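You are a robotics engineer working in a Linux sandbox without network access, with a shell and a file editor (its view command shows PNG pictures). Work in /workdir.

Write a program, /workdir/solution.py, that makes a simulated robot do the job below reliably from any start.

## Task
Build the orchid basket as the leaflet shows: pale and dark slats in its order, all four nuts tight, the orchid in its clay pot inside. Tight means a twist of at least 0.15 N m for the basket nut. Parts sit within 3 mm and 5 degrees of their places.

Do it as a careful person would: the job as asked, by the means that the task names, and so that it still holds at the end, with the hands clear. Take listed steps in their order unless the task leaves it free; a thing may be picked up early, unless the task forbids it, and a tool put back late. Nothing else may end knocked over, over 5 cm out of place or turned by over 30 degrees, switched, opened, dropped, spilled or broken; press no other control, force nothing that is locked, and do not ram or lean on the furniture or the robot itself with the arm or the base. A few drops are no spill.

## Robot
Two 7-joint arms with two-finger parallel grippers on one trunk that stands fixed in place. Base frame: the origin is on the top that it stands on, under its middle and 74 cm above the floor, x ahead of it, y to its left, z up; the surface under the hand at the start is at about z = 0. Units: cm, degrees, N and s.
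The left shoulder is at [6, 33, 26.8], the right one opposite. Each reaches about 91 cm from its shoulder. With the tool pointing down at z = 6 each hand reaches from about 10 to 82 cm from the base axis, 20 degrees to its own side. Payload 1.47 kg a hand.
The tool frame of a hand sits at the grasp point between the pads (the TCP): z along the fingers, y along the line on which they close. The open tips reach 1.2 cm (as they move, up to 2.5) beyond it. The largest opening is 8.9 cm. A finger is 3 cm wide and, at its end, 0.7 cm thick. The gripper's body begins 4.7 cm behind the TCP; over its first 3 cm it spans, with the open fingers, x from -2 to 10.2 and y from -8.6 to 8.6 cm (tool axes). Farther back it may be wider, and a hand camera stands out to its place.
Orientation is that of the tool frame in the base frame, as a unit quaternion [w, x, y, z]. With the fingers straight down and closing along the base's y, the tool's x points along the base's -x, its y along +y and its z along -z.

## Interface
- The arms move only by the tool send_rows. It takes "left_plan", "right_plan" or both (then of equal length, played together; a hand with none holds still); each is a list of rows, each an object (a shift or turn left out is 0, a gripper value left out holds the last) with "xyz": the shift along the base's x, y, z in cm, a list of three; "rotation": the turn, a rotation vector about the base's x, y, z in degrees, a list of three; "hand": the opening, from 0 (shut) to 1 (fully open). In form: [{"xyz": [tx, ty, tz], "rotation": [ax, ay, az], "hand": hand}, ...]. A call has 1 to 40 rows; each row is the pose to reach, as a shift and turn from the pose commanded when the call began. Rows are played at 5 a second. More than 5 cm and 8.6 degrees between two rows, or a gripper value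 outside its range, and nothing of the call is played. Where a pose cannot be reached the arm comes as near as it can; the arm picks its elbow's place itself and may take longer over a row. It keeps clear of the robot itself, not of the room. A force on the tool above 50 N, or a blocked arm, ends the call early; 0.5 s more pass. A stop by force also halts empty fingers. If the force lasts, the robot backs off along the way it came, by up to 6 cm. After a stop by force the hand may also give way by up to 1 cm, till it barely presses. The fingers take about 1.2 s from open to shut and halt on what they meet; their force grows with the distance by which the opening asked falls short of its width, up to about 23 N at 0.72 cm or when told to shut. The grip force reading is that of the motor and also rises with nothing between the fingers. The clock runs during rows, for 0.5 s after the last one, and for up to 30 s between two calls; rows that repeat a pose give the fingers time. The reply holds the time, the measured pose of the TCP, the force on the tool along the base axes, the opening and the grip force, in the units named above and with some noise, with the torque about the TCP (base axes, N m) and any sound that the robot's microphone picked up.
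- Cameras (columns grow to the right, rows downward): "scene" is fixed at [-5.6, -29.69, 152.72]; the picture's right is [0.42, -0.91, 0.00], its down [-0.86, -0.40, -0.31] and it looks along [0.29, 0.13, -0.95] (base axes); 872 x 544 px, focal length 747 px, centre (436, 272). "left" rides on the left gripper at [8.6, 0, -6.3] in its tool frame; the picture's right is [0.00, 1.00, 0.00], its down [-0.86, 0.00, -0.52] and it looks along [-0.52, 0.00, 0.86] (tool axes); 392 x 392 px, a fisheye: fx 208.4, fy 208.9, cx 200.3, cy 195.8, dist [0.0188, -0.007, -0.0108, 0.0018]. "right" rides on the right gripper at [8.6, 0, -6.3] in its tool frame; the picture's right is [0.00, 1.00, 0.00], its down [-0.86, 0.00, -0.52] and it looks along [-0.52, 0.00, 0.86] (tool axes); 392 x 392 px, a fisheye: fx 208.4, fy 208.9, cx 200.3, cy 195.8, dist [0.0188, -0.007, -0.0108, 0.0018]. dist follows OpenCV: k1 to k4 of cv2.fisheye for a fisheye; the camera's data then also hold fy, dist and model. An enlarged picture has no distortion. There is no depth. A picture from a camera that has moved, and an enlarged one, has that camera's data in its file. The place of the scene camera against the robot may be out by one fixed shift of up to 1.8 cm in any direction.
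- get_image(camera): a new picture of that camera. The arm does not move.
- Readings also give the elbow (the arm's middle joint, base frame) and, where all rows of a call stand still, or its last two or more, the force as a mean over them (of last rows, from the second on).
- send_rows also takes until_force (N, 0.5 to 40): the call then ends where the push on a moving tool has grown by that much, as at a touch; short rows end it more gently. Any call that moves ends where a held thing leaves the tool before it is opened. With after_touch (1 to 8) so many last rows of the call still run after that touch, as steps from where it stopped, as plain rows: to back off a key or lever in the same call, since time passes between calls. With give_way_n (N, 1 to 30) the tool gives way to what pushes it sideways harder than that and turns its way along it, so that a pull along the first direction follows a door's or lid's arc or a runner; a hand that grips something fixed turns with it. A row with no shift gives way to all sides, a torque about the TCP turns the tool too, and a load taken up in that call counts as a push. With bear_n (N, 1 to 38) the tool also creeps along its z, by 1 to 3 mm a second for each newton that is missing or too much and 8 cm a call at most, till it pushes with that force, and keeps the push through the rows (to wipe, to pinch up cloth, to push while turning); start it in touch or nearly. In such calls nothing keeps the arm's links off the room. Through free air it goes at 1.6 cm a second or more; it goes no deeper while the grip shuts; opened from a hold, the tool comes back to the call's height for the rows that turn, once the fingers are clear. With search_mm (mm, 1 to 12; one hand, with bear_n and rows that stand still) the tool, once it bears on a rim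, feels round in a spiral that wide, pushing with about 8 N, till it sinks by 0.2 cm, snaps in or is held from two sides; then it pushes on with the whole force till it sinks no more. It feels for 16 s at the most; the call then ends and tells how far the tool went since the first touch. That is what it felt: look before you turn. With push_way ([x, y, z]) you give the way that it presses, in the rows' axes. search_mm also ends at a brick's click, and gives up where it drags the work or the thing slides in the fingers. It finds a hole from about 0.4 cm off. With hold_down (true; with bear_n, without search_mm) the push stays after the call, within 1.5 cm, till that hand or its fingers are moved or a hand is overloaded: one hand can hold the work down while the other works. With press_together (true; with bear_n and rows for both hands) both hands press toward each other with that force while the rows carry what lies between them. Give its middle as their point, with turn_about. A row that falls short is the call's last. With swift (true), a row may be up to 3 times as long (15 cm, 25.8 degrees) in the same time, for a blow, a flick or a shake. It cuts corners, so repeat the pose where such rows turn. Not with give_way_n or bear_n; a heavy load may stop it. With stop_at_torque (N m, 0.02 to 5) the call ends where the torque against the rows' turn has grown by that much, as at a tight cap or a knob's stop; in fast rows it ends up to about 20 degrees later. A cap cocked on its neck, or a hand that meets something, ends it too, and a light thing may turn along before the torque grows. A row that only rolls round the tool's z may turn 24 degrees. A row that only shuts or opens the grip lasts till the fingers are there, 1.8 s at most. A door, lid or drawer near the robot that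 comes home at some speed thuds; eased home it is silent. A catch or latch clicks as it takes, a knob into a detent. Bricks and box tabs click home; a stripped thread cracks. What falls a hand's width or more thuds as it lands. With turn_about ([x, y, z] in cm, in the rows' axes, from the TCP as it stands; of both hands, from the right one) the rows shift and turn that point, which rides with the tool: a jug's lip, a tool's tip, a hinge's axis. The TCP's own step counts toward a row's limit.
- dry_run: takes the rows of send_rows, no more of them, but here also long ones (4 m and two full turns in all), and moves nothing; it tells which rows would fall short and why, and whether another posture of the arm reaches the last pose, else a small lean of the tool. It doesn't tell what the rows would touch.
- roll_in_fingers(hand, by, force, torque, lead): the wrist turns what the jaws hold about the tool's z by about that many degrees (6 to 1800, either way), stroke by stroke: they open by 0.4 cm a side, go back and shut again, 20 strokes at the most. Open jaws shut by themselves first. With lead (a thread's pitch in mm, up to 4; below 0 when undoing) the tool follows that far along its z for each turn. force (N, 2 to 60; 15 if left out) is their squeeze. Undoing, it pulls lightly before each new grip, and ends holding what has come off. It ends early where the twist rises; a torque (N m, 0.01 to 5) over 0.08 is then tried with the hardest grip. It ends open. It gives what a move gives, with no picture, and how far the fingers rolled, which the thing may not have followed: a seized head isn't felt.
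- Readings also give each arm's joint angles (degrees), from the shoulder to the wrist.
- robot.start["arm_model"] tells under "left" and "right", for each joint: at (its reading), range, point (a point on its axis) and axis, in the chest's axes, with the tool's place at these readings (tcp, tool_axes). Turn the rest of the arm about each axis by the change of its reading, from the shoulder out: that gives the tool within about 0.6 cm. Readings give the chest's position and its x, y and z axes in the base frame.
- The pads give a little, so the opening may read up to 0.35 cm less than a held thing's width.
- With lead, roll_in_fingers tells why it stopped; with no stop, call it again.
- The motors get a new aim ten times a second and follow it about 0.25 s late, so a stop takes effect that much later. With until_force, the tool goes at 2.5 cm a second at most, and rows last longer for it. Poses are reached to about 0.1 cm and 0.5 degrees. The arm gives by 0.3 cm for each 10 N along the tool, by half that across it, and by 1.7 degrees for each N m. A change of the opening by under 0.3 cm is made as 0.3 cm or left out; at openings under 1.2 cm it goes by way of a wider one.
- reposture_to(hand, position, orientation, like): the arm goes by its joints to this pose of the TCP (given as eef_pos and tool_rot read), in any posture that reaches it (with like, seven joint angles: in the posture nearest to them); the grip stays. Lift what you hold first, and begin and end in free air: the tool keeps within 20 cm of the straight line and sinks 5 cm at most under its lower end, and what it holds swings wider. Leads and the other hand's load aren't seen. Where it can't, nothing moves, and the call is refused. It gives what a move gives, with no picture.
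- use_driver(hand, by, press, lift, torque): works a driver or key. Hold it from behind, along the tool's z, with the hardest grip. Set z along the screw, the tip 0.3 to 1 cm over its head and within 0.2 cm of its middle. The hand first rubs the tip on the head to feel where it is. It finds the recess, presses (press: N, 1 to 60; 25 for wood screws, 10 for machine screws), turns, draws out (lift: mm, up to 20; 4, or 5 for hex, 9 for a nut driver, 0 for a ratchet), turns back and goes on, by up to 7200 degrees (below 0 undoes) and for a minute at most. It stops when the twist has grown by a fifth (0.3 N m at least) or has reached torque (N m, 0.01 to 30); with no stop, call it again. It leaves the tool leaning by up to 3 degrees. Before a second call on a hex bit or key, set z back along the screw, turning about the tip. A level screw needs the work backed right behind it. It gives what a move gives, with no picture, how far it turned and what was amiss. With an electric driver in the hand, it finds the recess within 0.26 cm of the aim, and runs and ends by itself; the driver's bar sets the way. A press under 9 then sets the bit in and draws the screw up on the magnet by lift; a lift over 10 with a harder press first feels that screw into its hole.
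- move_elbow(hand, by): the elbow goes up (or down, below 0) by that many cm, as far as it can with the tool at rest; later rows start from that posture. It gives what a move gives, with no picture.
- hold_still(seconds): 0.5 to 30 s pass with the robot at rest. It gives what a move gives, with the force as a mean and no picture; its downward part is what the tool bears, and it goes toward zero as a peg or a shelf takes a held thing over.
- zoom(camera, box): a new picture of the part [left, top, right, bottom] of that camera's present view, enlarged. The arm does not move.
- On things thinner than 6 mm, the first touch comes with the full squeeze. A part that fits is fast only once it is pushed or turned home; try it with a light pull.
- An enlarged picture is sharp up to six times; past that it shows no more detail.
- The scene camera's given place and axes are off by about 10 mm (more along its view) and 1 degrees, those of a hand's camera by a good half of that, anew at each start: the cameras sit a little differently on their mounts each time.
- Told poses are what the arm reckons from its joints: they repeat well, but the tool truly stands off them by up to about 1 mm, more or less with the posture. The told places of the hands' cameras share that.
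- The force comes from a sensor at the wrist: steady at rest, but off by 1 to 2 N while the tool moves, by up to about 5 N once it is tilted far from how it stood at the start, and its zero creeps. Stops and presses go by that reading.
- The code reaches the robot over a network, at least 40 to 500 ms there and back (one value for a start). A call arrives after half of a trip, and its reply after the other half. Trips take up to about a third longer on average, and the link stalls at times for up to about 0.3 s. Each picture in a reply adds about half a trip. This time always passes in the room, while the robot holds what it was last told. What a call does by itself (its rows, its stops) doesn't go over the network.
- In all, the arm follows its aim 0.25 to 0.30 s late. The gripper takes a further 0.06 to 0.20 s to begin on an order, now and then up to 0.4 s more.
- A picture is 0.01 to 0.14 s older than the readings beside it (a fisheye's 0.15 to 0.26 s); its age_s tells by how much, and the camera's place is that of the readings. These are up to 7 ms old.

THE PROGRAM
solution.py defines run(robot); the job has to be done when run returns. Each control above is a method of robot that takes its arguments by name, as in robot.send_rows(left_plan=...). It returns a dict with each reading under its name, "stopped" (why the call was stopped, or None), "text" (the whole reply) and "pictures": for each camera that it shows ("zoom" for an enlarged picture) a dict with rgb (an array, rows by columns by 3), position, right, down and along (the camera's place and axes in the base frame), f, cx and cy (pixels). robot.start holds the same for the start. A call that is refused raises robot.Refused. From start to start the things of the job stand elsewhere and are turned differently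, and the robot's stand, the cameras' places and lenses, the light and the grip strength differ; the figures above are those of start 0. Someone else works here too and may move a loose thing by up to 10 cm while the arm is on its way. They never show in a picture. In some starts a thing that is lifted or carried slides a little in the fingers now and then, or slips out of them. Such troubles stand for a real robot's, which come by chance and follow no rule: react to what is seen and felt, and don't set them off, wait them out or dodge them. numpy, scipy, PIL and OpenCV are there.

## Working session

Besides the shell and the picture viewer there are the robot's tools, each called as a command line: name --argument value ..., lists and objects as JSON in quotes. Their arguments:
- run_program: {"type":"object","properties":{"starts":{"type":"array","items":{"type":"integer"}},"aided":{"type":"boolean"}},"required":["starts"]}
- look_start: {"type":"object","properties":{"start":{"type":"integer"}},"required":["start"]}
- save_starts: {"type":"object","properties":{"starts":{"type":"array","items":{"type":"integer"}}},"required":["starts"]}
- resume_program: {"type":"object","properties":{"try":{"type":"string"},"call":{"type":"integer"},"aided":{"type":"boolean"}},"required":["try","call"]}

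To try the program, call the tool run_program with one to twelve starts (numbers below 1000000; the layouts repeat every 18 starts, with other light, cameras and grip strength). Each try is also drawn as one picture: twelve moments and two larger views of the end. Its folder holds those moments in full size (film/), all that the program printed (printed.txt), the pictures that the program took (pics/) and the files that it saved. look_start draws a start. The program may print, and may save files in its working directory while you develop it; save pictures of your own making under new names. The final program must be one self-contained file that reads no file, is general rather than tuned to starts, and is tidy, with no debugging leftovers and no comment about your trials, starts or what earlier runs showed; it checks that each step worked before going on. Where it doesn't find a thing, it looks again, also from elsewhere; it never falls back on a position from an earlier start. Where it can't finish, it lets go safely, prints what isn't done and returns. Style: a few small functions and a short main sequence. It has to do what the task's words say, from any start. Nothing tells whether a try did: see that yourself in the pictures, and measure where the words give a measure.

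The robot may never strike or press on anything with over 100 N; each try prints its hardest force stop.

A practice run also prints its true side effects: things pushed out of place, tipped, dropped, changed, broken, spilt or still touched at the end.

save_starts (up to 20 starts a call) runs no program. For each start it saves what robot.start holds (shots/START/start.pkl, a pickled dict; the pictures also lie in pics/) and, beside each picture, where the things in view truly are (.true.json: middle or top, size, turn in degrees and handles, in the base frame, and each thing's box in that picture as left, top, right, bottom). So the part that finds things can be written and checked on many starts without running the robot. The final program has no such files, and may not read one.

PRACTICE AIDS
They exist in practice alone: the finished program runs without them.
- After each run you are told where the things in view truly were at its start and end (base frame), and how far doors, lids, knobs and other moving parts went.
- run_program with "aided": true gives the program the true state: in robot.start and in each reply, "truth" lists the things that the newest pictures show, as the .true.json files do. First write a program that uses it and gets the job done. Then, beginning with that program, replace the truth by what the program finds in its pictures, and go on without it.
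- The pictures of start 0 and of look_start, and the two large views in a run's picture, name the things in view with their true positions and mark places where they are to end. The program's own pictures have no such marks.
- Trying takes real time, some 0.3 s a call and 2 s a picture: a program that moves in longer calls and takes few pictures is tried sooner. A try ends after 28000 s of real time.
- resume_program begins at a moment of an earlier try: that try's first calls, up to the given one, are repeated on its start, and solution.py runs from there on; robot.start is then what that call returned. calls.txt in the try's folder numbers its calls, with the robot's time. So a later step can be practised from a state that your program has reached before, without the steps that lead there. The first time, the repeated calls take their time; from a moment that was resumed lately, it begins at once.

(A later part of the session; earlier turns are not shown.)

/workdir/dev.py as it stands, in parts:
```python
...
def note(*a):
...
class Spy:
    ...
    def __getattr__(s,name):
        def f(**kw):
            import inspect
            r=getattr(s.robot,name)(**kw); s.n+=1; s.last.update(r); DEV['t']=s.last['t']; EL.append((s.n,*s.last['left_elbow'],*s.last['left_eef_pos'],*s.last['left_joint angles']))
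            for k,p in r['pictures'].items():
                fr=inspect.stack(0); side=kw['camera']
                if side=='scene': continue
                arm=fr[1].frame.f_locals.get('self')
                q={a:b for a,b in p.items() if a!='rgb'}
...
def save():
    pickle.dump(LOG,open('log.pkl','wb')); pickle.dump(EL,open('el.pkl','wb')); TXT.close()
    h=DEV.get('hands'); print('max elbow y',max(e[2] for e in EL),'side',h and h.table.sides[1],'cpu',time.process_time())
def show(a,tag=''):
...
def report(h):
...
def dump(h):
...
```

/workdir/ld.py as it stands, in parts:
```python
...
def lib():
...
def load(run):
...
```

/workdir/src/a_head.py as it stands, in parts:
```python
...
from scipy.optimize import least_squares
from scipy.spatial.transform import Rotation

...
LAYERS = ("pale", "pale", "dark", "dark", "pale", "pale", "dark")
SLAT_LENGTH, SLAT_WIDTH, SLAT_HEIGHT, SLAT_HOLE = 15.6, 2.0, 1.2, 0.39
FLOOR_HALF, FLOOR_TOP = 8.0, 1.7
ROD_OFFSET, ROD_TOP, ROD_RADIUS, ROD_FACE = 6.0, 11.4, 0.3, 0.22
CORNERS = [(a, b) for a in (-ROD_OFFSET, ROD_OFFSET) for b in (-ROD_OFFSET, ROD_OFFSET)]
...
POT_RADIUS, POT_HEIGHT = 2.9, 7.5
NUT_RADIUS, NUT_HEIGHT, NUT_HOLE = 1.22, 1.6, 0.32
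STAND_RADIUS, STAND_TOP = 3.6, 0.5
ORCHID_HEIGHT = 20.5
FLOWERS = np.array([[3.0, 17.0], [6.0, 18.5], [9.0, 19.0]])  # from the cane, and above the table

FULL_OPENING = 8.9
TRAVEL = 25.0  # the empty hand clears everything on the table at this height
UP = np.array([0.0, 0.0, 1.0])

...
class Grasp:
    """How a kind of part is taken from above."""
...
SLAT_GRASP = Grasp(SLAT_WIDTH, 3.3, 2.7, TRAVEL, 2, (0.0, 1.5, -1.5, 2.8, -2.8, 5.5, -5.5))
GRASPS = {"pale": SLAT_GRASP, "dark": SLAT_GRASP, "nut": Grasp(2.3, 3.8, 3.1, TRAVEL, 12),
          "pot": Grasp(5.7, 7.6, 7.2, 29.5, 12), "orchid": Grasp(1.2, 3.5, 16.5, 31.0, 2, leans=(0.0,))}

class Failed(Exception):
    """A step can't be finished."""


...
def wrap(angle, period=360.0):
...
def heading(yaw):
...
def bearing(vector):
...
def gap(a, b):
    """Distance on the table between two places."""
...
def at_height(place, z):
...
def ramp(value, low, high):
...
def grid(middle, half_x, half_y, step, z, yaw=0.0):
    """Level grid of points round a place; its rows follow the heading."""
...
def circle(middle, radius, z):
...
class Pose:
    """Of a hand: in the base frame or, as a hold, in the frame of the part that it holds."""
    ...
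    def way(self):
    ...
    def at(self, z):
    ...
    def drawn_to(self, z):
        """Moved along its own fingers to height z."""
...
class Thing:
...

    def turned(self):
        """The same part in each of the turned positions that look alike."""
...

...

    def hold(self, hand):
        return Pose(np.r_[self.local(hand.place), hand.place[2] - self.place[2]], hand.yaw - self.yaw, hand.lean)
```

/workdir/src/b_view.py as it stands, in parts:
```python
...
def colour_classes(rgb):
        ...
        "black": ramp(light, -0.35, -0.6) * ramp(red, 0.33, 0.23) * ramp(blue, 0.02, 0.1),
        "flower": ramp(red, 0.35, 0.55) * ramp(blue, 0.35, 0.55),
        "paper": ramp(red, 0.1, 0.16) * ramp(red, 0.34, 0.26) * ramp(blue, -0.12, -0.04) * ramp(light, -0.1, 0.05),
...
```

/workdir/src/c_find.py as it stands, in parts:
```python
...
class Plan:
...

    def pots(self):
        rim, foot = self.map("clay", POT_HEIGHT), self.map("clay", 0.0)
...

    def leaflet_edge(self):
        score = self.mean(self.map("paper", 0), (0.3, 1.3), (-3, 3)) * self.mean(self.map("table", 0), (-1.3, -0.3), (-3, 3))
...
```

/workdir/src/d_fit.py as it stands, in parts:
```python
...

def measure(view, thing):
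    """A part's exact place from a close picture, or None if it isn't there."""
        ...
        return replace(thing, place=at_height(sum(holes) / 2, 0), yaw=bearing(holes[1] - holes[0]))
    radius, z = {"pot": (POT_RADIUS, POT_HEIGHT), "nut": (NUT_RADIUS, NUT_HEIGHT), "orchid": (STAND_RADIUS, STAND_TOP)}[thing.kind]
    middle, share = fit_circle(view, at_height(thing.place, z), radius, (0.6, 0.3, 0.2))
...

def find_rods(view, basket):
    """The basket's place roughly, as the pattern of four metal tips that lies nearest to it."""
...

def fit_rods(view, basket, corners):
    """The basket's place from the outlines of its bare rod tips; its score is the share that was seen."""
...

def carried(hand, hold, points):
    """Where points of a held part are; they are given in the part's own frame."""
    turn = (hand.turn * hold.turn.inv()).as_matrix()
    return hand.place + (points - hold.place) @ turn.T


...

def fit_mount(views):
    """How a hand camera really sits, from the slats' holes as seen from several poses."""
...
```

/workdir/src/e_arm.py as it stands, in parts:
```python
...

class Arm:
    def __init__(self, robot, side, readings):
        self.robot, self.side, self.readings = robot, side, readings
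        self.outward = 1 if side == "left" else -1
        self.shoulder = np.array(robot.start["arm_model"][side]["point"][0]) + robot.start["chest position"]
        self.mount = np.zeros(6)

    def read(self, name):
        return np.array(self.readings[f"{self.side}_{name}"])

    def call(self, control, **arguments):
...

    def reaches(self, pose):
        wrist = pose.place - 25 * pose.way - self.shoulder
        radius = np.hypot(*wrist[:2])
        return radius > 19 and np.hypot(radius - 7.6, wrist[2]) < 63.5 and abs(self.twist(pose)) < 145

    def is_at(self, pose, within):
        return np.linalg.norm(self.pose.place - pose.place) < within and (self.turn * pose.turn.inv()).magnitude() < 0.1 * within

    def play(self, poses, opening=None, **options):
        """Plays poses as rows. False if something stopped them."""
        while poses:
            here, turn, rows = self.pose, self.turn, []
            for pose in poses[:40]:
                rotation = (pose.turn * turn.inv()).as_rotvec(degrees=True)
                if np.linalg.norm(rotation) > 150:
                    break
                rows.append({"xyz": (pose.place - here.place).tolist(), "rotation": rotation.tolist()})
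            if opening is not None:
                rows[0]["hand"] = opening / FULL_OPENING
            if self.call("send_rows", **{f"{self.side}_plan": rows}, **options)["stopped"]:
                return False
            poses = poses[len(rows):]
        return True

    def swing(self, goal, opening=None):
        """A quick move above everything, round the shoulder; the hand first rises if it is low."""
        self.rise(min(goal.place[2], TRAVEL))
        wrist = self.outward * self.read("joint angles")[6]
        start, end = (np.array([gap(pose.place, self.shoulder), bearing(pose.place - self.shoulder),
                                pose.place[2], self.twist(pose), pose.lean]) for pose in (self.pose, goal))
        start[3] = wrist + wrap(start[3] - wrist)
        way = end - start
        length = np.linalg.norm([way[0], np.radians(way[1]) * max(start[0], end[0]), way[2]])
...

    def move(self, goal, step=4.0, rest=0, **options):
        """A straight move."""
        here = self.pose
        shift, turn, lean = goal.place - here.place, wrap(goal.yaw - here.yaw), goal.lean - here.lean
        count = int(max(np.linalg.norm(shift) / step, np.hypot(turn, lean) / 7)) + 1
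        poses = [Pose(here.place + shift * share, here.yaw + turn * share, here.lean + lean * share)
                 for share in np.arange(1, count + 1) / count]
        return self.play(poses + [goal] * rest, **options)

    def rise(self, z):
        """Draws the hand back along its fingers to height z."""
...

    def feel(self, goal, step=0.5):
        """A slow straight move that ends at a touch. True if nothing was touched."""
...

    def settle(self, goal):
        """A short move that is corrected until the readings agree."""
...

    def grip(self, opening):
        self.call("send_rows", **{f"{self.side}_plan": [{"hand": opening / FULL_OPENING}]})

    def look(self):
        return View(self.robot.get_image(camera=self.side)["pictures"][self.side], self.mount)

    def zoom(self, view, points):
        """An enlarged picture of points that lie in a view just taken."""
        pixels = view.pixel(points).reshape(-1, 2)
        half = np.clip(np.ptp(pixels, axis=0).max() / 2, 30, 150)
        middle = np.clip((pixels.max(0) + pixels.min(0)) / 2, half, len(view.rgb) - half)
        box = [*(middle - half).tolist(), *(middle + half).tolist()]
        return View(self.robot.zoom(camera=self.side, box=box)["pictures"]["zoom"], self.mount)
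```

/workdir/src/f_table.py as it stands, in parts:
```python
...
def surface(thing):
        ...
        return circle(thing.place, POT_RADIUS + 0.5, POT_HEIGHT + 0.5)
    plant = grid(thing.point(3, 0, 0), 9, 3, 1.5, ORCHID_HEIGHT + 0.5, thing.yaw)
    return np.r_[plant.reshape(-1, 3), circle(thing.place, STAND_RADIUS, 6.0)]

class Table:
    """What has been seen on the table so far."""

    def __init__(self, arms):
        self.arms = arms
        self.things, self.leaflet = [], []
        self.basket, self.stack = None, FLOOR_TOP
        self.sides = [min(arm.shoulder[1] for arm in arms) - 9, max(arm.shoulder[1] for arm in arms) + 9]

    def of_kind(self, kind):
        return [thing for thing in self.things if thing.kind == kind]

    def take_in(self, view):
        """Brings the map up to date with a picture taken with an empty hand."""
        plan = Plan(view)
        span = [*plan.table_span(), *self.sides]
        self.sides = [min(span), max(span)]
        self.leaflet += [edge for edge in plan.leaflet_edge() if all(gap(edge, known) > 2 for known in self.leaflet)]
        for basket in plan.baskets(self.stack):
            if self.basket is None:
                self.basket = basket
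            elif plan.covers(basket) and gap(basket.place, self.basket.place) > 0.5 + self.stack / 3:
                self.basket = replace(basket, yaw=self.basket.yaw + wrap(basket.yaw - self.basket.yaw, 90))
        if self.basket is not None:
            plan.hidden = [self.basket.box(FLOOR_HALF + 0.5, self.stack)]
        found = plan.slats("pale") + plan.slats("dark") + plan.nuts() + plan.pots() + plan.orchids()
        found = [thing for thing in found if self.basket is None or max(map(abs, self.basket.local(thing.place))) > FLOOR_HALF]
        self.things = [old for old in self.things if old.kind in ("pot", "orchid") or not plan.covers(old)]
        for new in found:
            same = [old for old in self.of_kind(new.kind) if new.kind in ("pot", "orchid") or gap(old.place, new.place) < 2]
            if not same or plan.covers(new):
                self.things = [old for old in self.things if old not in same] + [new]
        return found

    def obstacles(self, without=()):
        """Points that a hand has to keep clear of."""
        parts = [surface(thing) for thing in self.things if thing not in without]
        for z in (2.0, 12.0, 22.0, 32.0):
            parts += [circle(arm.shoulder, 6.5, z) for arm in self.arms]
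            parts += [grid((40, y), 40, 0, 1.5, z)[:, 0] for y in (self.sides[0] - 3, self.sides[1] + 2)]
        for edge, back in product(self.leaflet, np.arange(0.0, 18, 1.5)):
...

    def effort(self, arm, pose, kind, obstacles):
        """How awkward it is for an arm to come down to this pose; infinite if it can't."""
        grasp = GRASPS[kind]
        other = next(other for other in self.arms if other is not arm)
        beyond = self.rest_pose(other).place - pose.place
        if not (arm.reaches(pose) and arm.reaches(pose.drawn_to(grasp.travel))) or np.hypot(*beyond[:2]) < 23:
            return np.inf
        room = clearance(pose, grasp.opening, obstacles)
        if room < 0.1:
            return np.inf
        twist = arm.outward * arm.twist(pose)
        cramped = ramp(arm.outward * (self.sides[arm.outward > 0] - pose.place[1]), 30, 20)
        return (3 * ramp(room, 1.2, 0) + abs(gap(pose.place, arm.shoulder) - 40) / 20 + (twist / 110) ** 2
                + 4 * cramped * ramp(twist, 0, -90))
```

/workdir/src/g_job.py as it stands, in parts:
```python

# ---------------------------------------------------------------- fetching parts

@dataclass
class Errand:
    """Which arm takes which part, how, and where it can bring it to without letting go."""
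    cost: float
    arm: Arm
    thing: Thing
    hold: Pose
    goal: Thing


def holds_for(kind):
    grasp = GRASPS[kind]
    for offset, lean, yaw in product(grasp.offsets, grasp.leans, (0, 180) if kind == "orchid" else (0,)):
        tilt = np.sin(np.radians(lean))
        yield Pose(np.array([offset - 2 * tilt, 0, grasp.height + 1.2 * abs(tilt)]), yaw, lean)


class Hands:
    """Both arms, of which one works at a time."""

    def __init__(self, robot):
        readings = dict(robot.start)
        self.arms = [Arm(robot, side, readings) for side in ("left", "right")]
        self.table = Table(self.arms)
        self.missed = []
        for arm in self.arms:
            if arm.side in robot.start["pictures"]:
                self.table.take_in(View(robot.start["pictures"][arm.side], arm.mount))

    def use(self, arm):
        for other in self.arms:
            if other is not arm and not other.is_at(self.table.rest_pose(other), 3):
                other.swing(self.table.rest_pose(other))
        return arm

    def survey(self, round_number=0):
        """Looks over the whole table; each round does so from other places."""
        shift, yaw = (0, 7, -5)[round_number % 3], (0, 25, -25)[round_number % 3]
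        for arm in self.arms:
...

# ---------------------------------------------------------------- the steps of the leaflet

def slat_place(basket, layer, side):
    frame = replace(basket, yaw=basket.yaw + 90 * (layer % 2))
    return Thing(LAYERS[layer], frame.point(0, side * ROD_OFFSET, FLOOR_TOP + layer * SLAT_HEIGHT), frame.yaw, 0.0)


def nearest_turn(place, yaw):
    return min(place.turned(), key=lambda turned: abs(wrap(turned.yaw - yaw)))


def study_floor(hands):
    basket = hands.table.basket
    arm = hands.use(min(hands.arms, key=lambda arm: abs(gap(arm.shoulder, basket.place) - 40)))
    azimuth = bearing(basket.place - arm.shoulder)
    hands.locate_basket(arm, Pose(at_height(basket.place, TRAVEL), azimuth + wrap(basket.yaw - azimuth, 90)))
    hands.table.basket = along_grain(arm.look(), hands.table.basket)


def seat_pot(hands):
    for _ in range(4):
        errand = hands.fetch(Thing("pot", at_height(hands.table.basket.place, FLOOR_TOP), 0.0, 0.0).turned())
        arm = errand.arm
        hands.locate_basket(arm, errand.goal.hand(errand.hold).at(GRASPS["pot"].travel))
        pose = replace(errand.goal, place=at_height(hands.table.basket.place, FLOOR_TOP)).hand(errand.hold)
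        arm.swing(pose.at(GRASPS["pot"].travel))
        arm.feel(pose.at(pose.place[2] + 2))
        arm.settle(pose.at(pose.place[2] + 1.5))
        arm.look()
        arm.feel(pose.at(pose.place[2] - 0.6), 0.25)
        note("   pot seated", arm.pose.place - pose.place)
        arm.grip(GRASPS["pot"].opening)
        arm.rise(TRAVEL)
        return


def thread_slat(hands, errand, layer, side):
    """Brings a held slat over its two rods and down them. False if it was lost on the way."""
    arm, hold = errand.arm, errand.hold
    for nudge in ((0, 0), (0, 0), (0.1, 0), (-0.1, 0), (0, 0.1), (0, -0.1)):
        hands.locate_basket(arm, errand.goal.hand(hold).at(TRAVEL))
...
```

```bash
cd /workdir && python3 - <<'E'
def sub(f,a,b):
    s=open(f).read(); assert a in s,(f,a); open(f,'w').write(s.replace(a,b))
def between(f,a,b,new):
    s=open(f).read(); i=s.index(a); j=s.index(b,i) if b else len(s); open(f,'w').write(s[:i]+new+s[j:])
A='src/a_head.py'
between(A,'STAND_RADIUS, STAND_TOP','FULL_OPENING','''STAND_RADIUS, STAND_TOP = 3.6, 0.5
CANE_TOP, ORCHID_TOP = 18.6, 20.0  # over the orchid's foot
FLOWERS = np.array([[3.0, 0.35, 17.7], [5.45, 0.35, 18.9], [7.65, 0.35, 18.8]])

''')
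between(A,'GRASPS = {','class Failed','''GRASPS = {"pale": SLAT_GRASP, "dark": SLAT_GRASP, "nut": Grasp(2.44, 3.8, 3.0, TRAVEL, 12),
          "pot": Grasp(5.7, 7.6, 7.2, 29.5, 12), "orchid": Grasp(1.2, 3.5, 17.5, 32.0, 1, (-0.3,), (0.0, 12.0, -12.0))}


''')
sub(A,'''    def turned(self):''','''    def locate(self, part):
        """A part whose place is given in this thing's frame."""
        return replace(part, place=self.point(*part.place), yaw=self.yaw + part.yaw)

    def turned(self):''')
between(A,'    def hold(self, hand):',None,'''
def carried(hand, hold, points):
    """Where points of a held part are; they are given in the part's own frame."""
    return hand.place + (points - hold.place) @ (hand.turn * hold.turn.inv()).as_matrix().T
''')
B='src/b_view.py'
sub(B,'"flower": ramp(red, 0.35, 0.55) * ramp(blue, 0.35, 0.55),','"flower": ramp(red, 0.28, 0.42) * ramp(blue, 0.18, 0.3),\n        "cane": ramp(blue, -0.2, -0.35) * ramp(red, 0.3, 0.2) * ramp(light, -0.1, 0.6),')
C='src/c_find.py'
between(C,'    def pots(self):','    def leaflet_edge','''    def pots(self, foot=0.0):
        rim, bottom = self.map("clay", foot + POT_HEIGHT), self.map("clay", foot)
        score = self.ring(rim, 0, 2.7) * (1 - self.ring(rim, 3.1, 4.0)) ** 0.5
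        return self.peaks("pot", score if foot else score * self.ring(bottom, 0, 2.0), 0.55, (6, 6))[:1]

    def floors(self):
        wood, table = self.map("wood", FLOOR_TOP), self.map("table", FLOOR_TOP)

        def score_at(yaw):
            sides = [self.mean(table, (8.2, 9.8), (-6, 6), yaw + turn) for turn in (0, 90, 180, 270)]
            return self.mean(wood, (-7, 7), (-7, 7), yaw) ** 3 * sum(sides) / 4

        return self.best_turn("basket", score_at, np.arange(0.0, 90, 5), 0.45, (16, 16))[:1]

    def flowers(self, orchid):
        """The orchid, turned the way its flowers point; its score is how well they show."""
        turned = [replace(orchid, yaw=yaw) for yaw in np.arange(0.0, 360, 1)]
        spikes = np.array([[turn.point(*flower) for flower in FLOWERS] for turn in turned]) + orchid.place[2] * UP
        match = self.view.sample(spikes, cv2.GaussianBlur(self.classes["flower"], (0, 0), 4)).mean(1)
        return replace(turned[match.argmax()], score=match.max())

    def orchids(self):
        stand = self.ring(self.map("black", STAND_TOP), 2.4, 3.4) * self.ring(self.map("table", STAND_TOP), 3.9, 4.9)
        stands = self.peaks("orchid", stand, 0.12, (7, 7))
        orchids = [self.flowers(replace(stand, place=at_height(stand.place, STAND_TOP))) for stand in stands]
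        return [orchid for orchid in orchids if orchid.score > 0.1][:1]

''')
D='src/d_fit.py'
between(D,'def measure(view','def find_rods','''def find_cane(view, orchid):
    """The orchid's exact place from the light top of its cane, or None."""
    step = 0.05
    points = grid(orchid.place, 2.5, 2.5, step, orchid.place[2] + CANE_TOP)
    shade = view.sample(points, colour_classes(view.rgb)["cane"])
    spot = cv2.GaussianBlur(shade, (0, 0), 0.2 / step) - cv2.GaussianBlur(shade, (0, 0), 0.6 / step)
    note("   cane", spot.max(), points[np.unravel_index(spot.argmax(), spot.shape)])
    if spot.max() < 0.1:
        return None
    return replace(orchid, place=points[np.unravel_index(spot.argmax(), spot.shape)] - CANE_TOP * UP)


def measure(view, thing):
    """A part's exact place from a close picture, or None if it isn't there."""
    if thing.kind in LAYERS:
        holes = slat_holes(view, thing)
        if any(hole is None for hole in holes) or abs(gap(*holes) - 2 * ROD_OFFSET) > 0.3:
            return None
        return replace(thing, place=at_height(sum(holes) / 2, 0), yaw=bearing(holes[1] - holes[0]))
    if thing.kind == "orchid":
        orchid = find_cane(view, thing)
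        return orchid and Plan(view).flowers(orchid)
    if thing.kind == "nut":
        middle = find_hole(view, thing.place + NUT_HEIGHT * UP, NUT_HOLE, 0.9)
        return None if middle is None else replace(thing, place=middle - NUT_HEIGHT * UP)
    middle, share = fit_circle(view, thing.place + POT_HEIGHT * UP, POT_RADIUS, (0.6, 0.3, 0.2))
    note("   measure", thing.kind, middle, share)
    return replace(thing, place=middle - POT_HEIGHT * UP) if share > 0.45 else None


''')
between(D,'def find_rods','def fit_rods','''def find_rods(view, basket, corners):
    """The basket's place roughly, from the pattern of bare metal tips that lies nearest to it."""
    step, z = 0.1, ROD_TOP - 0.5
    metal = view.sample(grid(basket.place, 12, 12, step, z), colour_classes(view.rgb)["steel"])
    blobs = cv2.GaussianBlur(metal, (0, 0), 0.2 / step) - cv2.GaussianBlur(metal, (0, 0), 0.6 / step)
    places, best = grid(basket.place, 1.5, 1.5, step, 0), replace(basket, score=-1)
    for turn in np.arange(-25.0, 25.1, 1):
        frame = Thing("", np.zeros(2), basket.yaw + turn)
        cells = [np.round((frame.point(*corner, 0)[:2] + 10.5) / step).astype(int) for corner in corners]
        score = np.mean([np.minimum(blobs[i:i + len(places), j:j + len(places)], 0.6) for i, j in cells], axis=0)
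        score -= 0.004 * abs(turn) + 0.03 * gap(places, basket.place)
        if score.max() > best.score:
            best = Thing("basket", places[np.unravel_index(score.argmax(), score.shape)], frame.yaw, score.max())
    return best


''')
between(D,'def carried','def fit_mount','''def top_edges(kind):
    """Points on the edges of a slat's or a nut's top, in its own frame, and the outward direction at each."""
    along, across, spokes = heading(0.0), heading(90.0), heading(np.arange(0.0, 360, 24))
    if kind == "nut":
        return np.r_[NUT_RADIUS * spokes, NUT_HOLE * spokes] + NUT_HEIGHT * UP, np.r_[spokes, -spokes]
    side, end = np.linspace(-7.5, 7.5, 21)[:, None] * along, np.linspace(-0.7, 0.7, 5)[:, None] * across
    parts = [(sign * ROD_OFFSET * along + SLAT_HOLE * spokes, -spokes) for sign in (1, -1)]
    parts += [(side + sign * SLAT_WIDTH / 2 * across, [sign * across] * len(side)) for sign in (1, -1)]
    parts += [(end + sign * SLAT_LENGTH / 2 * along, [sign * along] * len(end)) for sign in (1, -1)]
    points, outward = (np.concatenate(column) for column in zip(*parts))
    return points + SLAT_HEIGHT * UP, outward


def find_hold(view, hand, hold, kind):
    """Roughly how a part sits in the fingers, where it may have slid or tipped."""
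    points, outward = top_edges(kind)
    log = cv2.GaussianBlur(np.log(view.rgb + 20), (0, 0), 0.8)
    slopes = np.dstack([np.linalg.norm(np.gradient(log, axis=axis), axis=2) for axis in (0, 1)])
    slopes /= slopes + 0.05
    slides = np.array(list(product(np.arange(-2.5, 2.51, 0.1), [0], np.arange(-0.8, 0.81, 0.1))))
    trials = []
    for tip in np.arange(-15.0, 15.1, 1):
        seen = view.sample(carried(hand, replace(hold, lean=hold.lean + tip), points - slides[:, None]), slopes)
        match = (seen * abs(outward[:, :2])).sum(2).mean(1) - 0.03 * abs(slides[:, 2]) - 0.002 * abs(tip)
        trials.append((match.max(), tip, match.argmax()))
    _, tip, slide = max(trials)
    return Pose(hold.place + slides[slide], hold.yaw, hold.lean + tip)


def fit_hold(view, hand, hold, kind, turns):
    """Exactly how a part sits in the fingers, and the share of its outline that was seen.

    turns tells by how many degrees the yaw and the lean of the given hold may be out.
    """
    points, outward = top_edges(kind)
    inside = (abs(view.pixel(carried(hand, hold, points)) / len(view.rgb) - 0.5) < 0.46).all(1)
    points, outward = points[inside], outward[inside]

    def outline(values):
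        on, beside = carried(hand, Pose(values[:3], *values[3:]), np.array([points, points + outward]))
        return on, beside - on

    values, share = fit_outline(view, outline, [*hold.place, hold.yaw, hold.lean], [0.3, 0.3, 0.3, *turns], (0.2, 0.15, 0.15))
    return Pose(values[:3], *values[3:]), share


''')
E_='src/e_arm.py'
between(E_,'class Arm:','    def read','''class Arm:
    def __init__(self, robot, side, readings):
        self.robot, self.side, self.readings = robot, side, readings
        self.model = {name: np.array(value) for name, value in robot.start["arm_model"][side].items()}
        self.outward = 1 if side == "left" else -1
        self.shoulder = self.model["point"][0] + robot.start["chest position"]
        self.mount = np.zeros(6)
        self.wall = self.shoulder[1] + 14 if side == "left" else np.inf  # the y that the arm stays short of

''')
between(E_,'    def reaches','    def is_at','''    def reaches(self, pose):
        wrist, twist = pose.place - 25 * pose.way - self.shoulder, abs(self.twist(pose))
        radius = np.hypot(*wrist[:2])
        beside_wall = self.shoulder[1] + wrist[1] * (1 - 7.6 / radius) + 6 > self.wall
        return (11 < np.hypot(radius - 7.6, wrist[2]) < 63.5 and twist < 145 and not beside_wall
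                and min(radius, gap(pose.place, self.shoulder)) > 13 + twist / 30)

    def links(self, angles):
        """The joints' points and axes, the TCP and the tool's axes at these joint angles."""
        changes = Rotation.from_rotvec(self.model["axis"] * (angles - self.model["at"])[:, None], degrees=True).as_matrix()
        turn, shift, points, axes = np.eye(3), self.shoulder - self.model["point"][0], [], []
        for point, axis, change in zip(self.model["point"], self.model["axis"], changes):
            points.append(turn @ point + shift)
            axes.append(turn @ axis)
            turn = turn @ change
            shift = points[-1] - turn @ point
        return points, axes, turn @ self.model["tcp"] + shift, turn @ self.model["tool_axes"].T

    def posture(self, pose):
        """Joint angles for a pose, with the elbow as high as the wall allows."""
        goal = pose.turn.as_matrix()

        def misses(angles):
            points, axes, tcp, tool = self.links(angles)
            elbow = points[3][1] + max(8 * axes[3][1], 0) + 5
            return np.r_[tcp - pose.place, 30 * (tool - goal).ravel(), 0.003 * angles[2], 0.3 * max(elbow - self.wall, 0)]

        azimuth = bearing(pose.place - self.shoulder)
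        plain = [-0.7 * self.outward * azimuth, -15, 0, 130, 0, 70, self.outward * self.twist(pose)]
        return least_squares(misses, plain, xtol=1e-4).x

''')
between(E_,'    def swing','    def move','''    def reposture(self, pose):
        try:
            reply = self.call("reposture_to", hand=self.side, position=pose.place.tolist(),
                              orientation=np.roll(pose.turn.as_quat(), 1).tolist(), like=self.posture(pose).tolist())
        except self.robot.Refused as e:
            note("REFUSED", self.side, pose.place, pose.yaw, pose.lean, str(e)[:200])
            return False
        return not reply["stopped"]

    def swing(self, goal):
        """A move above everything, round the shoulder, in legs that end in chosen postures. True on arrival."""
        self.rise(min(goal.place[2], TRAVEL))
        if self.is_at(goal, 0.5):
            return True
        start, end = (np.array([gap(pose.place, self.shoulder), bearing(pose.place - self.shoulder),
                                pose.place[2], self.twist(pose), pose.lean]) for pose in (self.pose, goal))
        wrist = self.outward * self.read("joint angles")[6]
        start[3] = wrist + wrap(start[3] - wrist)
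        shares = np.linspace(0, 1, int(max(abs(end - start)[:2] / (20, 50))) + 2)
        astray = abs(self.posture(self.pose) - self.read("joint angles"))[2] > 10
        for radius, azimuth, z, twist, lean in start + (end - start) * shares[0 if astray else 1:, None]:
            if not self.reposture(Pose(at_height(self.shoulder + radius * heading(azimuth), z), azimuth + twist, lean)):
                return False
        return self.is_at(goal, 0.5)

''')
between(E_,'    def play','    def reposture','')
between(E_,'    def move','    def rise','''    def move(self, goal, step=4.0, rest=0, **options):
        """A straight move, with rows at rest after it. False if something stopped it."""
        here, turn = self.pose.place, (goal.turn * self.turn.inv()).as_rotvec(degrees=True)
        count = min(int(max(np.linalg.norm(goal.place - here) / step, np.linalg.norm(turn) / 7)) + 1, 40 - rest)
        rows = [{"xyz": ((goal.place - here) * share).tolist(), "rotation": (turn * share).tolist()}
                for share in np.minimum(np.arange(1, count + rest + 1) / count, 1)]
        return not self.call("send_rows", **{f"{self.side}_plan": rows}, **options)["stopped"]

''')
between(E_,'    def feel','    def settle','''    def feel(self, goal, rest=0, step=0.5):
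        """A slow straight move that ends at a touch. True on arrival."""
        return self.move(goal, step, rest, until_force=4.0) and self.is_at(goal, 0.5)

''')
between(E_,'    def grip',None,'''    def grip(self, opening):
        if abs(opening - self.width) > 0.2:
            self.call("send_rows", **{f"{self.side}_plan": [{"hand": opening / FULL_OPENING}]})

    def look(self):
        return View(self.call("get_image", camera=self.side)["pictures"][self.side], self.mount)

    def zoom(self, view, points):
        """An enlarged picture of points that lie in a view just taken."""
        pixels = view.pixel(points).reshape(-1, 2)
        half = np.clip(np.ptp(pixels, axis=0).max() / 2, 30, 150)
        middle = np.clip((pixels.max(0) + pixels.min(0)) / 2, half, len(view.rgb) - half)
        box = [*(middle - half).tolist(), *(middle + half).tolist()]
        return View(self.call("zoom", camera=self.side, box=box)["pictures"]["zoom"], self.mount)
''')
F='src/f_table.py'
sub(F,'ORCHID_HEIGHT + 0.5','STAND_TOP + ORCHID_TOP + 0.5')
sub(F,'plant = grid(thing.point(3, 0, 0), 9, 3, 1.5,','plant = grid(thing.point(1.5, 0, 0), 9, 3, 1.5,')
between(F,'class Table','    def obstacles','''class Table:
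    """What has been seen on the table so far."""

    def __init__(self, arms):
        self.arms = arms
        self.things, self.leaflet, self.missed = [], [], []
        self.basket, self.stack, self.bare = None, FLOOR_TOP, list(CORNERS)
        self.sides = [min(arm.shoulder[1] for arm in arms) - 9, max(arm.shoulder[1] for arm in arms) + 14]

    def of_kind(self, kind):
        return [thing for thing in self.things if thing.kind == kind]

    def follow_basket(self, plan):
        """Finds the bare floor by its outline, and the growing basket by the pot in its middle."""
        for found in plan.floors() if self.stack == FLOOR_TOP else plan.pots(FLOOR_TOP):
            if self.basket is None:
                self.basket = found
            elif plan.covers(found) and gap(found.place, self.basket.place) > 1.0:
                turn = wrap(found.yaw - self.basket.yaw, 90) if found.kind == "basket" else 0
                note("   basket follows", found.place, turn)
                self.basket = Thing("basket", found.place, self.basket.yaw + turn)

    def take_in(self, view):
        """Brings the map up to date with a picture taken with an empty hand."""
        plan = Plan(view)
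        span = [*plan.table_span(), *self.sides]
        self.sides = [min(span), max(span)]
        self.arms[0].wall = self.sides[1] - 1
        self.leaflet += [edge for edge in plan.leaflet_edge() if all(gap(edge, known) > 2 for known in self.leaflet)]
        self.follow_basket(plan)
        if self.basket is not None:
            plan.hidden = [self.basket.box(FLOOR_HALF + 0.5, self.stack)]
        found = plan.slats("pale") + plan.slats("dark") + plan.nuts() + plan.pots() + plan.orchids()
        found = [thing for thing in found if self.basket is None or max(map(abs, self.basket.local(thing.place))) > FLOOR_HALF]
        self.things = [old for old in self.things if old.kind in ("pot", "orchid") or not plan.covers(old)]
        for new in found:
            same = [old for old in self.of_kind(new.kind) if new.kind in ("pot", "orchid") or gap(old.place, new.place) < 2]
            if not same or plan.covers(new):
                self.things = [old for old in self.things if old not in same] + [new]
        return found

''')
between(F,'    def effort',None,'''    def effort(self, arm, pose, kind, obstacles):
        """How awkward it is for an arm to come down to this pose; infinite if it can't."""
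        grasp = GRASPS[kind]
        other = next(other for other in self.arms if other is not arm)
        if min(gap(pose.place, other.shoulder), gap(pose.place, self.rest_pose(other).place)) < 24:
            return np.inf
        if not (arm.reaches(pose) and arm.reaches(pose.drawn_to(grasp.travel))):
            return np.inf
        room = clearance(pose, grasp.opening, obstacles)
        if room < 0.1:
            return np.inf
        misses = sum(1 + 5 * (abs(wrap(pose.yaw - old.yaw)) + abs(pose.lean - old.lean) < 10)
                     for user, old in self.missed if user is arm and gap(old.place, pose.place) < 4)
        return misses + 3 * ramp(room, 1.2, 0) + abs(gap(pose.place, arm.shoulder) - 40) / 20 + (arm.twist(pose) / 110) ** 2
''')
open('src/g_job.py','w').write('''

# ---------------------------------------------------------------- fetching parts

@dataclass
class Errand:
    """Which arm takes which part and how; goal is its place in the basket's frame, or None if it has to be passed on."""
    cost: float
    arm: Arm = None
    thing: Thing = None
    hold: Pose = None
    goal: Thing = None

    @property
    def held(self):
        return self.arm.holds(self.thing.kind)

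    @property
    def grasp(self):
        return GRASPS[self.thing.kind]


def holds_for(kind):
    grasp = GRASPS[kind]
    for offset, lean, yaw in product(grasp.offsets, grasp.leans, (0, 180) if grasp.turns == 1 else (0,)):
        tilt = np.sin(np.radians(lean))
        yield Pose(np.array([offset, 0, grasp.height + 1.2 * abs(tilt)]) - 2 * tilt * heading(yaw), yaw, lean)


def is_fit_to_use(hold, kind):
    """Whether a part can go into the basket as it is held."""
    return -3.3 < hold.place[0] < 2.0 and abs(hold.lean) < (5 if kind == "nut" else 16)


class Hands:
    """Both arms, of which one works at a time."""

    def __init__(self, robot):
        readings = dict(robot.start)
        self.arms = [Arm(robot, side, readings) for side in ("left", "right")]
        self.table = Table(self.arms)
        self.errand = None
        for arm in self.arms:
            if arm.side in robot.start["pictures"]:
                self.table.take_in(View(robot.start["pictures"][arm.side], arm.mount))

    def use(self, arm):
        for other in self.arms:
            if other is not arm and not other.is_at(self.table.rest_pose(other), 3):
                other.swing(self.table.rest_pose(other))
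        return arm

    def survey(self, round_number=0):
        """Looks over the whole table; each round does so from other places."""
        shift, yaw = (0, 7, -5)[round_number % 3], (0, 25, -25)[round_number % 3]
        for arm in self.arms:
            self.use(arm)
            rows = [30 + shift, 49 + shift / 2]
            for y in np.arange(9.0 + shift, 75, 21):
                limit = arm.outward * self.table.sides[arm.outward > 0] - 16
                for x in rows:
                    pose = Pose(np.array([x, arm.outward * min(y, limit), 35]), yaw)
                    if arm.reaches(pose) and arm.swing(pose):
                        self.table.take_in(arm.look())
                if y > arm.outward * self.table.sides[arm.outward > 0] - 24:
                    break
                rows.reverse()

    def calibrate(self, arm):
        """Finds how an arm's camera sits by looking at the slats from five poses."""
        slats = np.array([thing.place for thing in self.table.things if thing.kind in LAYERS]).reshape(-1, 3)
        obstacles, sites = self.table.obstacles(), []
        for site in grid((36, arm.shoulder[1]), 15, 33, 3, 0).reshape(-1, 3):
            azimuth = bearing(site - arm.shoulder)
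            poses = [Pose(at_height(site, z), azimuth + twist)
                     for twist, z in ((-90, 17), (0, 26), (0, 16), (0, 9), (90, 17))]
            sites.append((ramp(gap(slats, site), 20, 8).sum(), poses))
        tries = 0
        self.use(arm).grip(SLAT_GRASP.opening)
        for _, poses in sorted(sites, key=lambda site: -site[0]):
            if tries < 3 and all(self.table.effort(arm, pose, "pale", obstacles) < 2.0 for pose in poses):
                views, tries = [], tries + 1
                for pose in poses:
                    if (arm.is_at(pose.at(arm.pose.place[2]), 1) or arm.swing(pose.at(TRAVEL))) and arm.feel(pose, rest=2):
                        views.append(arm.look())
                mount = fit_mount(views)
                if mount is not None:
                    arm.mount = mount
                    return
        raise Failed(f"the {arm.side} camera could not be calibrated")

    def delivery(self, arm, hold, goals, obstacles):
        """The least effort with which a part in this hold gets to one of the goals, and that goal."""
        if not is_fit_to_use(hold, goals[0].kind):
            return np.inf, None
        efforts = [self.table.effort(arm, self.table.basket.locate(goal).hand(hold), goal.kind, obstacles) + goal.score
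                   for goal in goals]
        return min(efforts) + 0.4 * abs(hold.lean), goals[np.argmin(efforts)]

    def plan(self, things, goals):
        """The easiest way to take one of these things; parts that lie in the basket's way go first."""
        best, kind = Errand(np.inf), goals[0].kind
        around = self.table.obstacles([self.table.basket, *things])
        nearby = {thing: self.table.obstacles([thing]) for thing in things}
        ways = [(*self.delivery(arm, hold, goals, around), arm, hold) for arm, hold in product(self.arms, holds_for(kind))]
        relay = min(way[0] for way in ways) + (np.inf if kind == "orchid" else 10)
        for effort, goal, arm, hold in ways:
            base = min(effort, relay) + 0.35 * abs(hold.place[0]) + 0.15 * abs(hold.lean)
            for thing in things:
                cost = base + 0.6 * min(gap(thing.place, self.table.basket.place), 22)
                for turned in thing.turned() if cost < best.cost else []:
                    total = cost + self.table.effort(arm, turned.hand(hold), kind, nearby[thing])
                    if total < best.cost:
                        best = Errand(total, arm, turned, hold, goal if effort < relay else None)
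        return best

    def pick(self, errand):
        """Measures a part from close by and lifts it. True if it is in the hand."""
        arm, pose = self.use(errand.arm), errand.thing.hand(errand.hold)
        above = pose.place[2] + 7.5
        arm.grip(errand.grasp.opening)
        if arm.swing(pose.drawn_to(TRAVEL)) and arm.feel(pose.drawn_to(above), rest=2):
            thing = measure(arm.look(), errand.thing)
            if thing is not None:
                errand.thing, pose = thing, thing.hand(errand.hold)
                if arm.settle(pose.drawn_to(above - 1)) and arm.feel(pose):
                    arm.grip(0)
                    if errand.held:
                        self.errand = errand
                        self.table.things = [old for old in self.table.things if gap(old.place, thing.place) > 1.5]
                    else:
                        arm.grip(errand.grasp.opening)
            else:
                note("   not measured")
        if errand.held:
            arm.move(arm.pose.at(arm.pose.place[2] + 7), 2.0)
        arm.rise(errand.grasp.travel)
        note("   pick", errand.thing.kind, arm.side, pose.place, "yaw", wrap(pose.yaw), "tw", arm.twist(pose), "hold", errand.hold.place[0], errand.hold.lean, "cost", errand.cost, "w", arm.width, errand.goal is not None)
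        if not errand.held:
            self.table.missed.append((arm, pose))
        return errand.held

    def put_down(self, errand, spot):
        arm, pose = errand.arm, spot.hand(errand.hold)
        note("   put down", spot.place, spot.yaw)
        if arm.swing(pose.at(errand.grasp.travel)) and errand.held:
            arm.feel(pose.at(pose.place[2] + 7))
            arm.feel(pose.at(pose.place[2] - 0.3))
            if errand.held and arm.is_at(pose, 1.0):
                arm.grip(errand.grasp.opening)
                self.table.things.append(spot)
        arm.rise(TRAVEL)

    def free_spot(self, errand, goals):
        """A clear spot on the table from which a held part can be brought to a goal."""
        arm, kind = errand.arm, errand.thing.kind
        obstacles = self.table.obstacles()
        nearest = cKDTree(obstacles[:, :2])
        places = grid((36, np.mean(self.table.sides)), 16, 44, 2, 0).reshape(-1, 3)
        spots = [Thing(kind, place, yaw) for place in places for yaw in ((0, 45, 90, 135) if kind in LAYERS else (0,))]
        room = [min(nearest.query(surface(spot)[:, :2])[0].min(), 6) for spot in spots]
        for number in np.argsort([gap(spot.place, self.table.basket.place) / 30 - free for spot, free in zip(spots, room)]):
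            if room[number] > 2:
                efforts = {spot: self.table.effort(arm, spot.hand(errand.hold), kind, obstacles) for spot in spots[number].turned()}
                spot = min(efforts, key=efforts.get)
                if efforts[spot] < 5 and self.plan([spot], goals).goal is not None:
                    return spot
        raise Failed(f"there is no free spot to pass the {kind} part on")

    def fetch(self, goals):
        """Picks up a part for one of these places, passing it on over the table where that is needed."""
        kind, surveys = goals[0].kind, 0
        for _ in range(12):
            errand = self.plan(self.table.of_kind(kind), goals)
            if errand.arm is None:
                surveys += 1
                if surveys > 3:
                    break
                self.survey(surveys)
                continue
            arm, pose = self.use(errand.arm), errand.thing.hand(errand.hold)
            arm.swing(pose.drawn_to(errand.grasp.travel))
            found = self.table.take_in(arm.look())
            errand = self.plan([thing for thing in found if thing.kind == kind and gap(thing.place, errand.thing.place) < 2.5], goals)
            if errand.arm is None:
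                note("   not there")
                self.table.missed.append((arm, pose))
            elif self.pick(errand):
                if errand.goal is not None:
                    return errand
                self.put_down(errand, self.free_spot(errand, goals))
        raise Failed(f"no {kind} part could be picked up")

    def locate_basket(self, arm, pose):
        """Measures the basket from above its middle, with the hand turned and as high as in pose."""
        table = self.table
        for back, aside in ((4.5, 0), (1.5, 1.5), (4.5, 0), (7.5, -1.5)):
            arm.swing(replace(pose, place=Thing("", table.basket.place, pose.yaw).point(-back, aside, pose.place[2])))
            view = arm.look()
            table.follow_basket(Plan(view))
            close = arm.zoom(view, table.basket.box(ROD_OFFSET + 2, ROD_TOP)[1::2])
            rough = find_rods(close, table.basket, table.bare)
            exact = fit_rods(close, rough, table.bare)
            note("   basket", rough.place[:2], rough.score, exact.place[:2], exact.yaw, exact.score)
            if exact.score > 0.5:
                table.basket = exact
                return view
        raise Failed("the basket's rods are not to be seen")

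    def pose_for(self, errand, foot=None, aside=0.0):
        """The hand's pose with its part at the goal; or over it, with the part's foot at some height."""
        goal = self.table.basket.locate(errand.goal)
        return replace(goal, place=goal.point(0, aside, foot or goal.place[2])).hand(errand.hold)

    def aim(self, errand, hole, aside):
        """Hovers by the goal and measures the held part and the rod for its hole in one picture. True if both showed."""
        arm, kind = errand.arm, errand.thing.kind
        self.locate_basket(arm, self.pose_for(errand).at(TRAVEL))
        hover = self.pose_for(errand, ROD_TOP + (2.5 if kind == "nut" else 1.7), aside)
        if not (errand.held and arm.swing(hover.at(TRAVEL)) and arm.feel(hover, rest=2)):
            return False
        view = arm.look()
        hold, whole = fit_hold(view, arm.pose, find_hold(view, arm.pose, errand.hold, kind), kind, (0.01 if kind == "nut" else 1, 2))
        corner = errand.goal.point(hole, 0, 0)[:2]
        round_hole = carried(arm.pose, hold, Thing(kind, np.array([hole + 0.2, 0])).box(1.9, SLAT_HEIGHT))
        close = arm.zoom(view, np.r_[round_hole, circle(self.table.basket.point(*corner, 0), 0.9, ROD_TOP - 0.7)])
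        first = hold
        hold, near = fit_hold(close, arm.pose, hold, kind, (0.01, 2 if kind == "nut" else 0.01))
        basket = fit_rods(close, self.table.basket, [corner])
        note("   aim", first.place, whole, hold.place, hold.yaw, hold.lean, near, "rod", (basket.point(*corner, 0) - self.table.basket.point(*corner, 0))[:2], basket.score)
        if min(whole, near) > 0.55:
            errand.hold = hold
        if basket.score > 0.5:
            self.table.basket = basket
        return min(whole, near) > 0.55 and is_fit_to_use(hold, kind)

    def let_go(self):
        if self.errand is not None and self.errand.held:
            self.put_down(self.errand, self.errand.thing)
        self.use(None)
''')
open('src/h_steps.py','w').write('''

# ---------------------------------------------------------------- the steps of the leaflet

def assemble(hands, goals, insert, is_in_place):
    """Fetches a part and inserts it, until a look shows it in its place."""
    for _ in range(4):
        errand = hands.fetch(goals)
        for attempt in range(4):
            if errand.held and is_fit_to_use(errand.hold, errand.thing.kind):
                insert(hands, errand, attempt)
                errand.arm.move(errand.arm.pose.at(errand.grasp.travel), 3.0)
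        if errand.held:
            hands.table.missed.append((errand.arm, hands.pose_for(errand)))
            hands.put_down(errand, errand.thing)
        elif is_in_place(hands, errand):
            return
    raise Failed(f"the {goals[0].kind} part does not go into its place")


def study_floor(hands):
    if hands.table.basket is None:
        raise Failed("the basket's floor is not to be seen")
    basket = hands.table.basket
    arm = hands.use(min(hands.arms, key=lambda arm: abs(gap(arm.shoulder, basket.place) - 40)))
    azimuth = bearing(basket.place - arm.shoulder)
    view = hands.locate_basket(arm, Pose(at_height(basket.place, TRAVEL), azimuth + wrap(basket.yaw - azimuth, 90)))
    hands.table.basket = along_grain(view, hands.table.basket)


def lower_pot(hands, errand, attempt):
    arm = errand.arm
    hands.locate_basket(arm, hands.pose_for(errand).at(errand.grasp.travel))
    seat = hands.pose_for(errand)
    above = hands.pose_for(errand, FLOOR_TOP + 1.5)
    if errand.held and arm.swing(seat.at(errand.grasp.travel)) and arm.feel(above) and arm.settle(above):
        arm.look()
        arm.feel(seat.at(seat.place[2] - 0.6), step=0.25)
        note("   pot seated", arm.pose.place - seat.place)
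        if arm.is_at(seat, 0.3):
            arm.grip(errand.grasp.opening)


def pot_is_seated(hands, errand):
    view = hands.locate_basket(errand.arm, hands.pose_for(errand).at(TRAVEL))
    goal = hands.table.basket.locate(errand.goal)
    pot = measure(view, goal)
    note("   pot is at", pot and pot.place - goal.place)
    return pot is not None and gap(pot.place, goal.place) < 0.4


def thread_slat(hands, errand, attempt):
    arm, inward = errand.arm, np.sign(errand.goal.local(np.zeros(2))[1])
    if hands.aim(errand, ROD_OFFSET, 1.9 * inward):
        arm.move(hands.pose_for(errand, ROD_TOP + 1.7))
        if arm.settle(hands.pose_for(errand, ROD_TOP + 0.7)):
            seat = hands.pose_for(errand).place[2]
            arm.feel(arm.pose.at(max(seat - 0.5, LOWEST)))
            note("   low", arm.pose.place[2], "seat", seat)
            if arm.pose.place[2] < max(seat, LOWEST) + 0.45:
                arm.grip(SLAT_WIDTH + 0.6)


def slat_is_laid(hands, errand):
    errand.arm.swing(hands.pose_for(errand).at(TRAVEL))
    view, goal = errand.arm.look(), hands.table.basket.locate(errand.goal)
    top = grid(goal.place, 4.5, 0.6, 0.3, goal.place[2] + SLAT_HEIGHT, goal.yaw)
    note("   laid", view.sample(top, colour_classes(view.rgb)[goal.kind]).mean())
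    return view.sample(top, colour_classes(view.rgb)[goal.kind]).mean() > 0.7


def seat_pot(hands):
    assemble(hands, Thing("pot", FLOOR_TOP * UP, 0.0, 0.0).turned(), lower_pot, pot_is_seated)


def lay_slats(hands, layer):
    yaw, foot = 90 * (layer % 2), FLOOR_TOP + layer * SLAT_HEIGHT
    hands.table.stack = foot + SLAT_HEIGHT
    for side in (-90, 90):
        note("layer", layer, side)
        goal = Thing(LAYERS[layer], ROD_OFFSET * heading(yaw + side) + foot * UP, yaw, 0.0)
        assemble(hands, goal.turned(), thread_slat, slat_is_laid)


def run(robot):
    hands = Hands(robot)
    DEV['hands'] = hands
    try:
        hands.survey()
        report(hands)
        for arm in hands.arms:
            hands.calibrate(arm)
        study_floor(hands)
        seat_pot(hands)
        for layer in range(len(LAYERS)):
            lay_slats(hands, layer)
        note("stack done")
    except (Failed, robot.Refused) as trouble:
        note("Not done:", trouble)
    hands.let_go()
    dump(hands)
''')
sub(A,'from scipy.spatial.transform','from scipy.spatial import cKDTree\nfrom scipy.spatial.transform')
sub(A,'UP = np.array','LOWEST = 8.7  # beside the seated pot the hand goes no lower than this\nUP = np.array')
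s=open('dev.py').read()
s=s.replace("arm=fr[1].frame.f_locals.get('self')","arm=fr[1].frame.f_locals.get('self'); fr=fr[1:]")
s=s.replace("            import inspect\n","            import inspect; t0=DEV.get('t',0)\n").replace("            for k,p in r['pictures']","            TM[name]=TM.get(name,0)+DEV['t']-t0\n            for k,p in r['pictures']").replace("LOG=[];","LOG=[]; TM={};")
s=s.replace("'cpu',time.process_time())","'cpu',round(time.process_time()),{k:round(v) for k,v in TM.items()})")
open('dev.py','w').write(s)
E
./mk.sh; cat > t11.py <<'E'
from ld import *
import pickle,time
globals().update(lib())
class R: pass
for i in (0,4):
    r=R(); r.start=pickle.load(open(f'shots/{i}/start.pkl','rb')); rd=dict(r.start)
    for side in('left','right'):
        a=Arm(r,side,rd); a.wall=47.7 if side=='left' else np.inf
        P=[a.pose]+[Pose(np.array([x,y*a.outward,z]),yaw,l) for x,y,z,yaw,l in((31,33,34,0,0),(15,15,25,-60,0),(20,5,25,60,0),(12,12,25,-170,0),(22.5,38,25,-84,-12),(50,-20,25,90,0),(33,40,25,20,0))]
        for p in P:
            t=time.time(); q=a.posture(p); pts,ax,tcp,T=a.links(q)
            print(side,p.place,'%4.0f'%p.yaw,a.reaches(p),q.round(),'err %.2f'%np.linalg.norm(tcp-p.place),'elbow',pts[3].round(),'bulge %.1f'%(pts[3][1]+8*ax[3][1]+5),'wrist',pts[5].round(),'%.2fs'%(time.time()-t))
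        print(a.read('joint angles'))
    break
E
python3 t11.py
```

```text
left [35.74 16.03 31.81]  180 False [  22.  -27.    6.  128.    3.   79. -153.] err 0.00 elbow [-2. 36. 55.] bulge 47.7 wrist [29. 19. 56.] 0.02s
left [31 33 34]    0 True [ -0. -45.   0. 135.   0.  89.  -0.] err 0.00 elbow [-11.  33.  51.] bulge 46.0 wrist [23. 33. 59.] 0.01s
left [15 15 25]  -60 True [ 13. -72.  31. 154.  29.  95. -34.] err 0.00 elbow [-20.  36.  40.] bulge 47.7 wrist [ 8. 18. 50.] 0.02s
left [20  5 25]   60 True [ 32. -36.  26. 142.  16.  72. 108.] err 0.00 elbow [-7. 38. 53.] bulge 47.7 wrist [15. 11. 50.] 0.04s
left [12 12 25] -170 True [  15.  -73.   36.  152.   34.   97. -139.] err 0.00 elbow [-21.  37.  39.] bulge 47.7 wrist [ 5. 16. 50.] 0.01s
left [22.5 38.  25. ]  -84 True [  0. -68.  -0. 160. -12.  89. -83.] err 0.00 elbow [-19.  33.  43.] bulge 46.1 wrist [15. 33. 49.] 0.01s
left [ 50 -20  25]   90 False [ 50.  59.   0.  23.  -0.  97. 140.] err 0.39 elbow [24. 12. 37.] bulge 21.6 wrist [ 45. -14.  49.] 0.01s
left [33 40 25]   20 True [-15. -40.   0. 147.   0.  72.   5.] err 0.00 elbow [-8. 29. 53.] bulge 42.0 wrist [26. 38. 50.] 0.01s
[  45.7  -27.4  -12.6  127.4   -5.8   79.5 -144.4]
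right [ 37.21 -12.14  39.03]  180 False [  34.  -19.   -0.  109.   -0.   89. -146.] err 0.00 elbow [  2. -35.  56.] bulge -23.8 wrist [ 31. -16.  64.] 0.01s
right [ 31 -33  34]    0 True [  0. -45.   0. 135.  -0.  89.   0.] err 0.00 elbow [-11. -33.  51.] bulge -20.0 wrist [ 23. -33.  59.] 0.01s
right [ 15 -15  25]  -60 True [ 63. -59.   0. 156.  -0.  83. 123.] err 0.00 elbow [ -4. -53.  46.] bulge -44.5 wrist [ 12. -22.  50.] 0.01s
right [20 -5 25]   60 True [ 63. -32.  -0. 143.  -0.  69.   3.] err 0.00 elbow [  1. -43.  54.] bulge -34.3 wrist [ 17. -12.  50.] 0.01s
right [ 12 -12  25] -170 True [  74.  -55.   -0.  155.   -0.   80. -116.] err 0.00 elbow [  0. -53.  48.] bulge -45.8 wrist [ 10. -19.  50.] 0.01s
right [ 22.5 -38.   25. ]  -84 True [-31. -60.   0. 156.  10.  91.  53.] err 0.00 elbow [-13. -21.  46.] bulge -9.6 wrist [ 17. -39.  50.] 0.01s
right [50 20 25]   90 False [ 50.  59.  -0.  23.   0.  97. -40.] err 0.39 elbow [ 24. -12.  37.] bulge -1.4 wrist [45. 14. 50.] 0.02s
right [ 33 -40  25]   20 True [-15. -40.   0. 147.  -0.  72. -34.] err 0.00 elbow [ -8. -29.  53.] bulge -16.6 wrist [ 26. -38.  50.] 0.01s
[  58.3  -20.   -19.2  109.    -6.5   89.9 -139.8]
```

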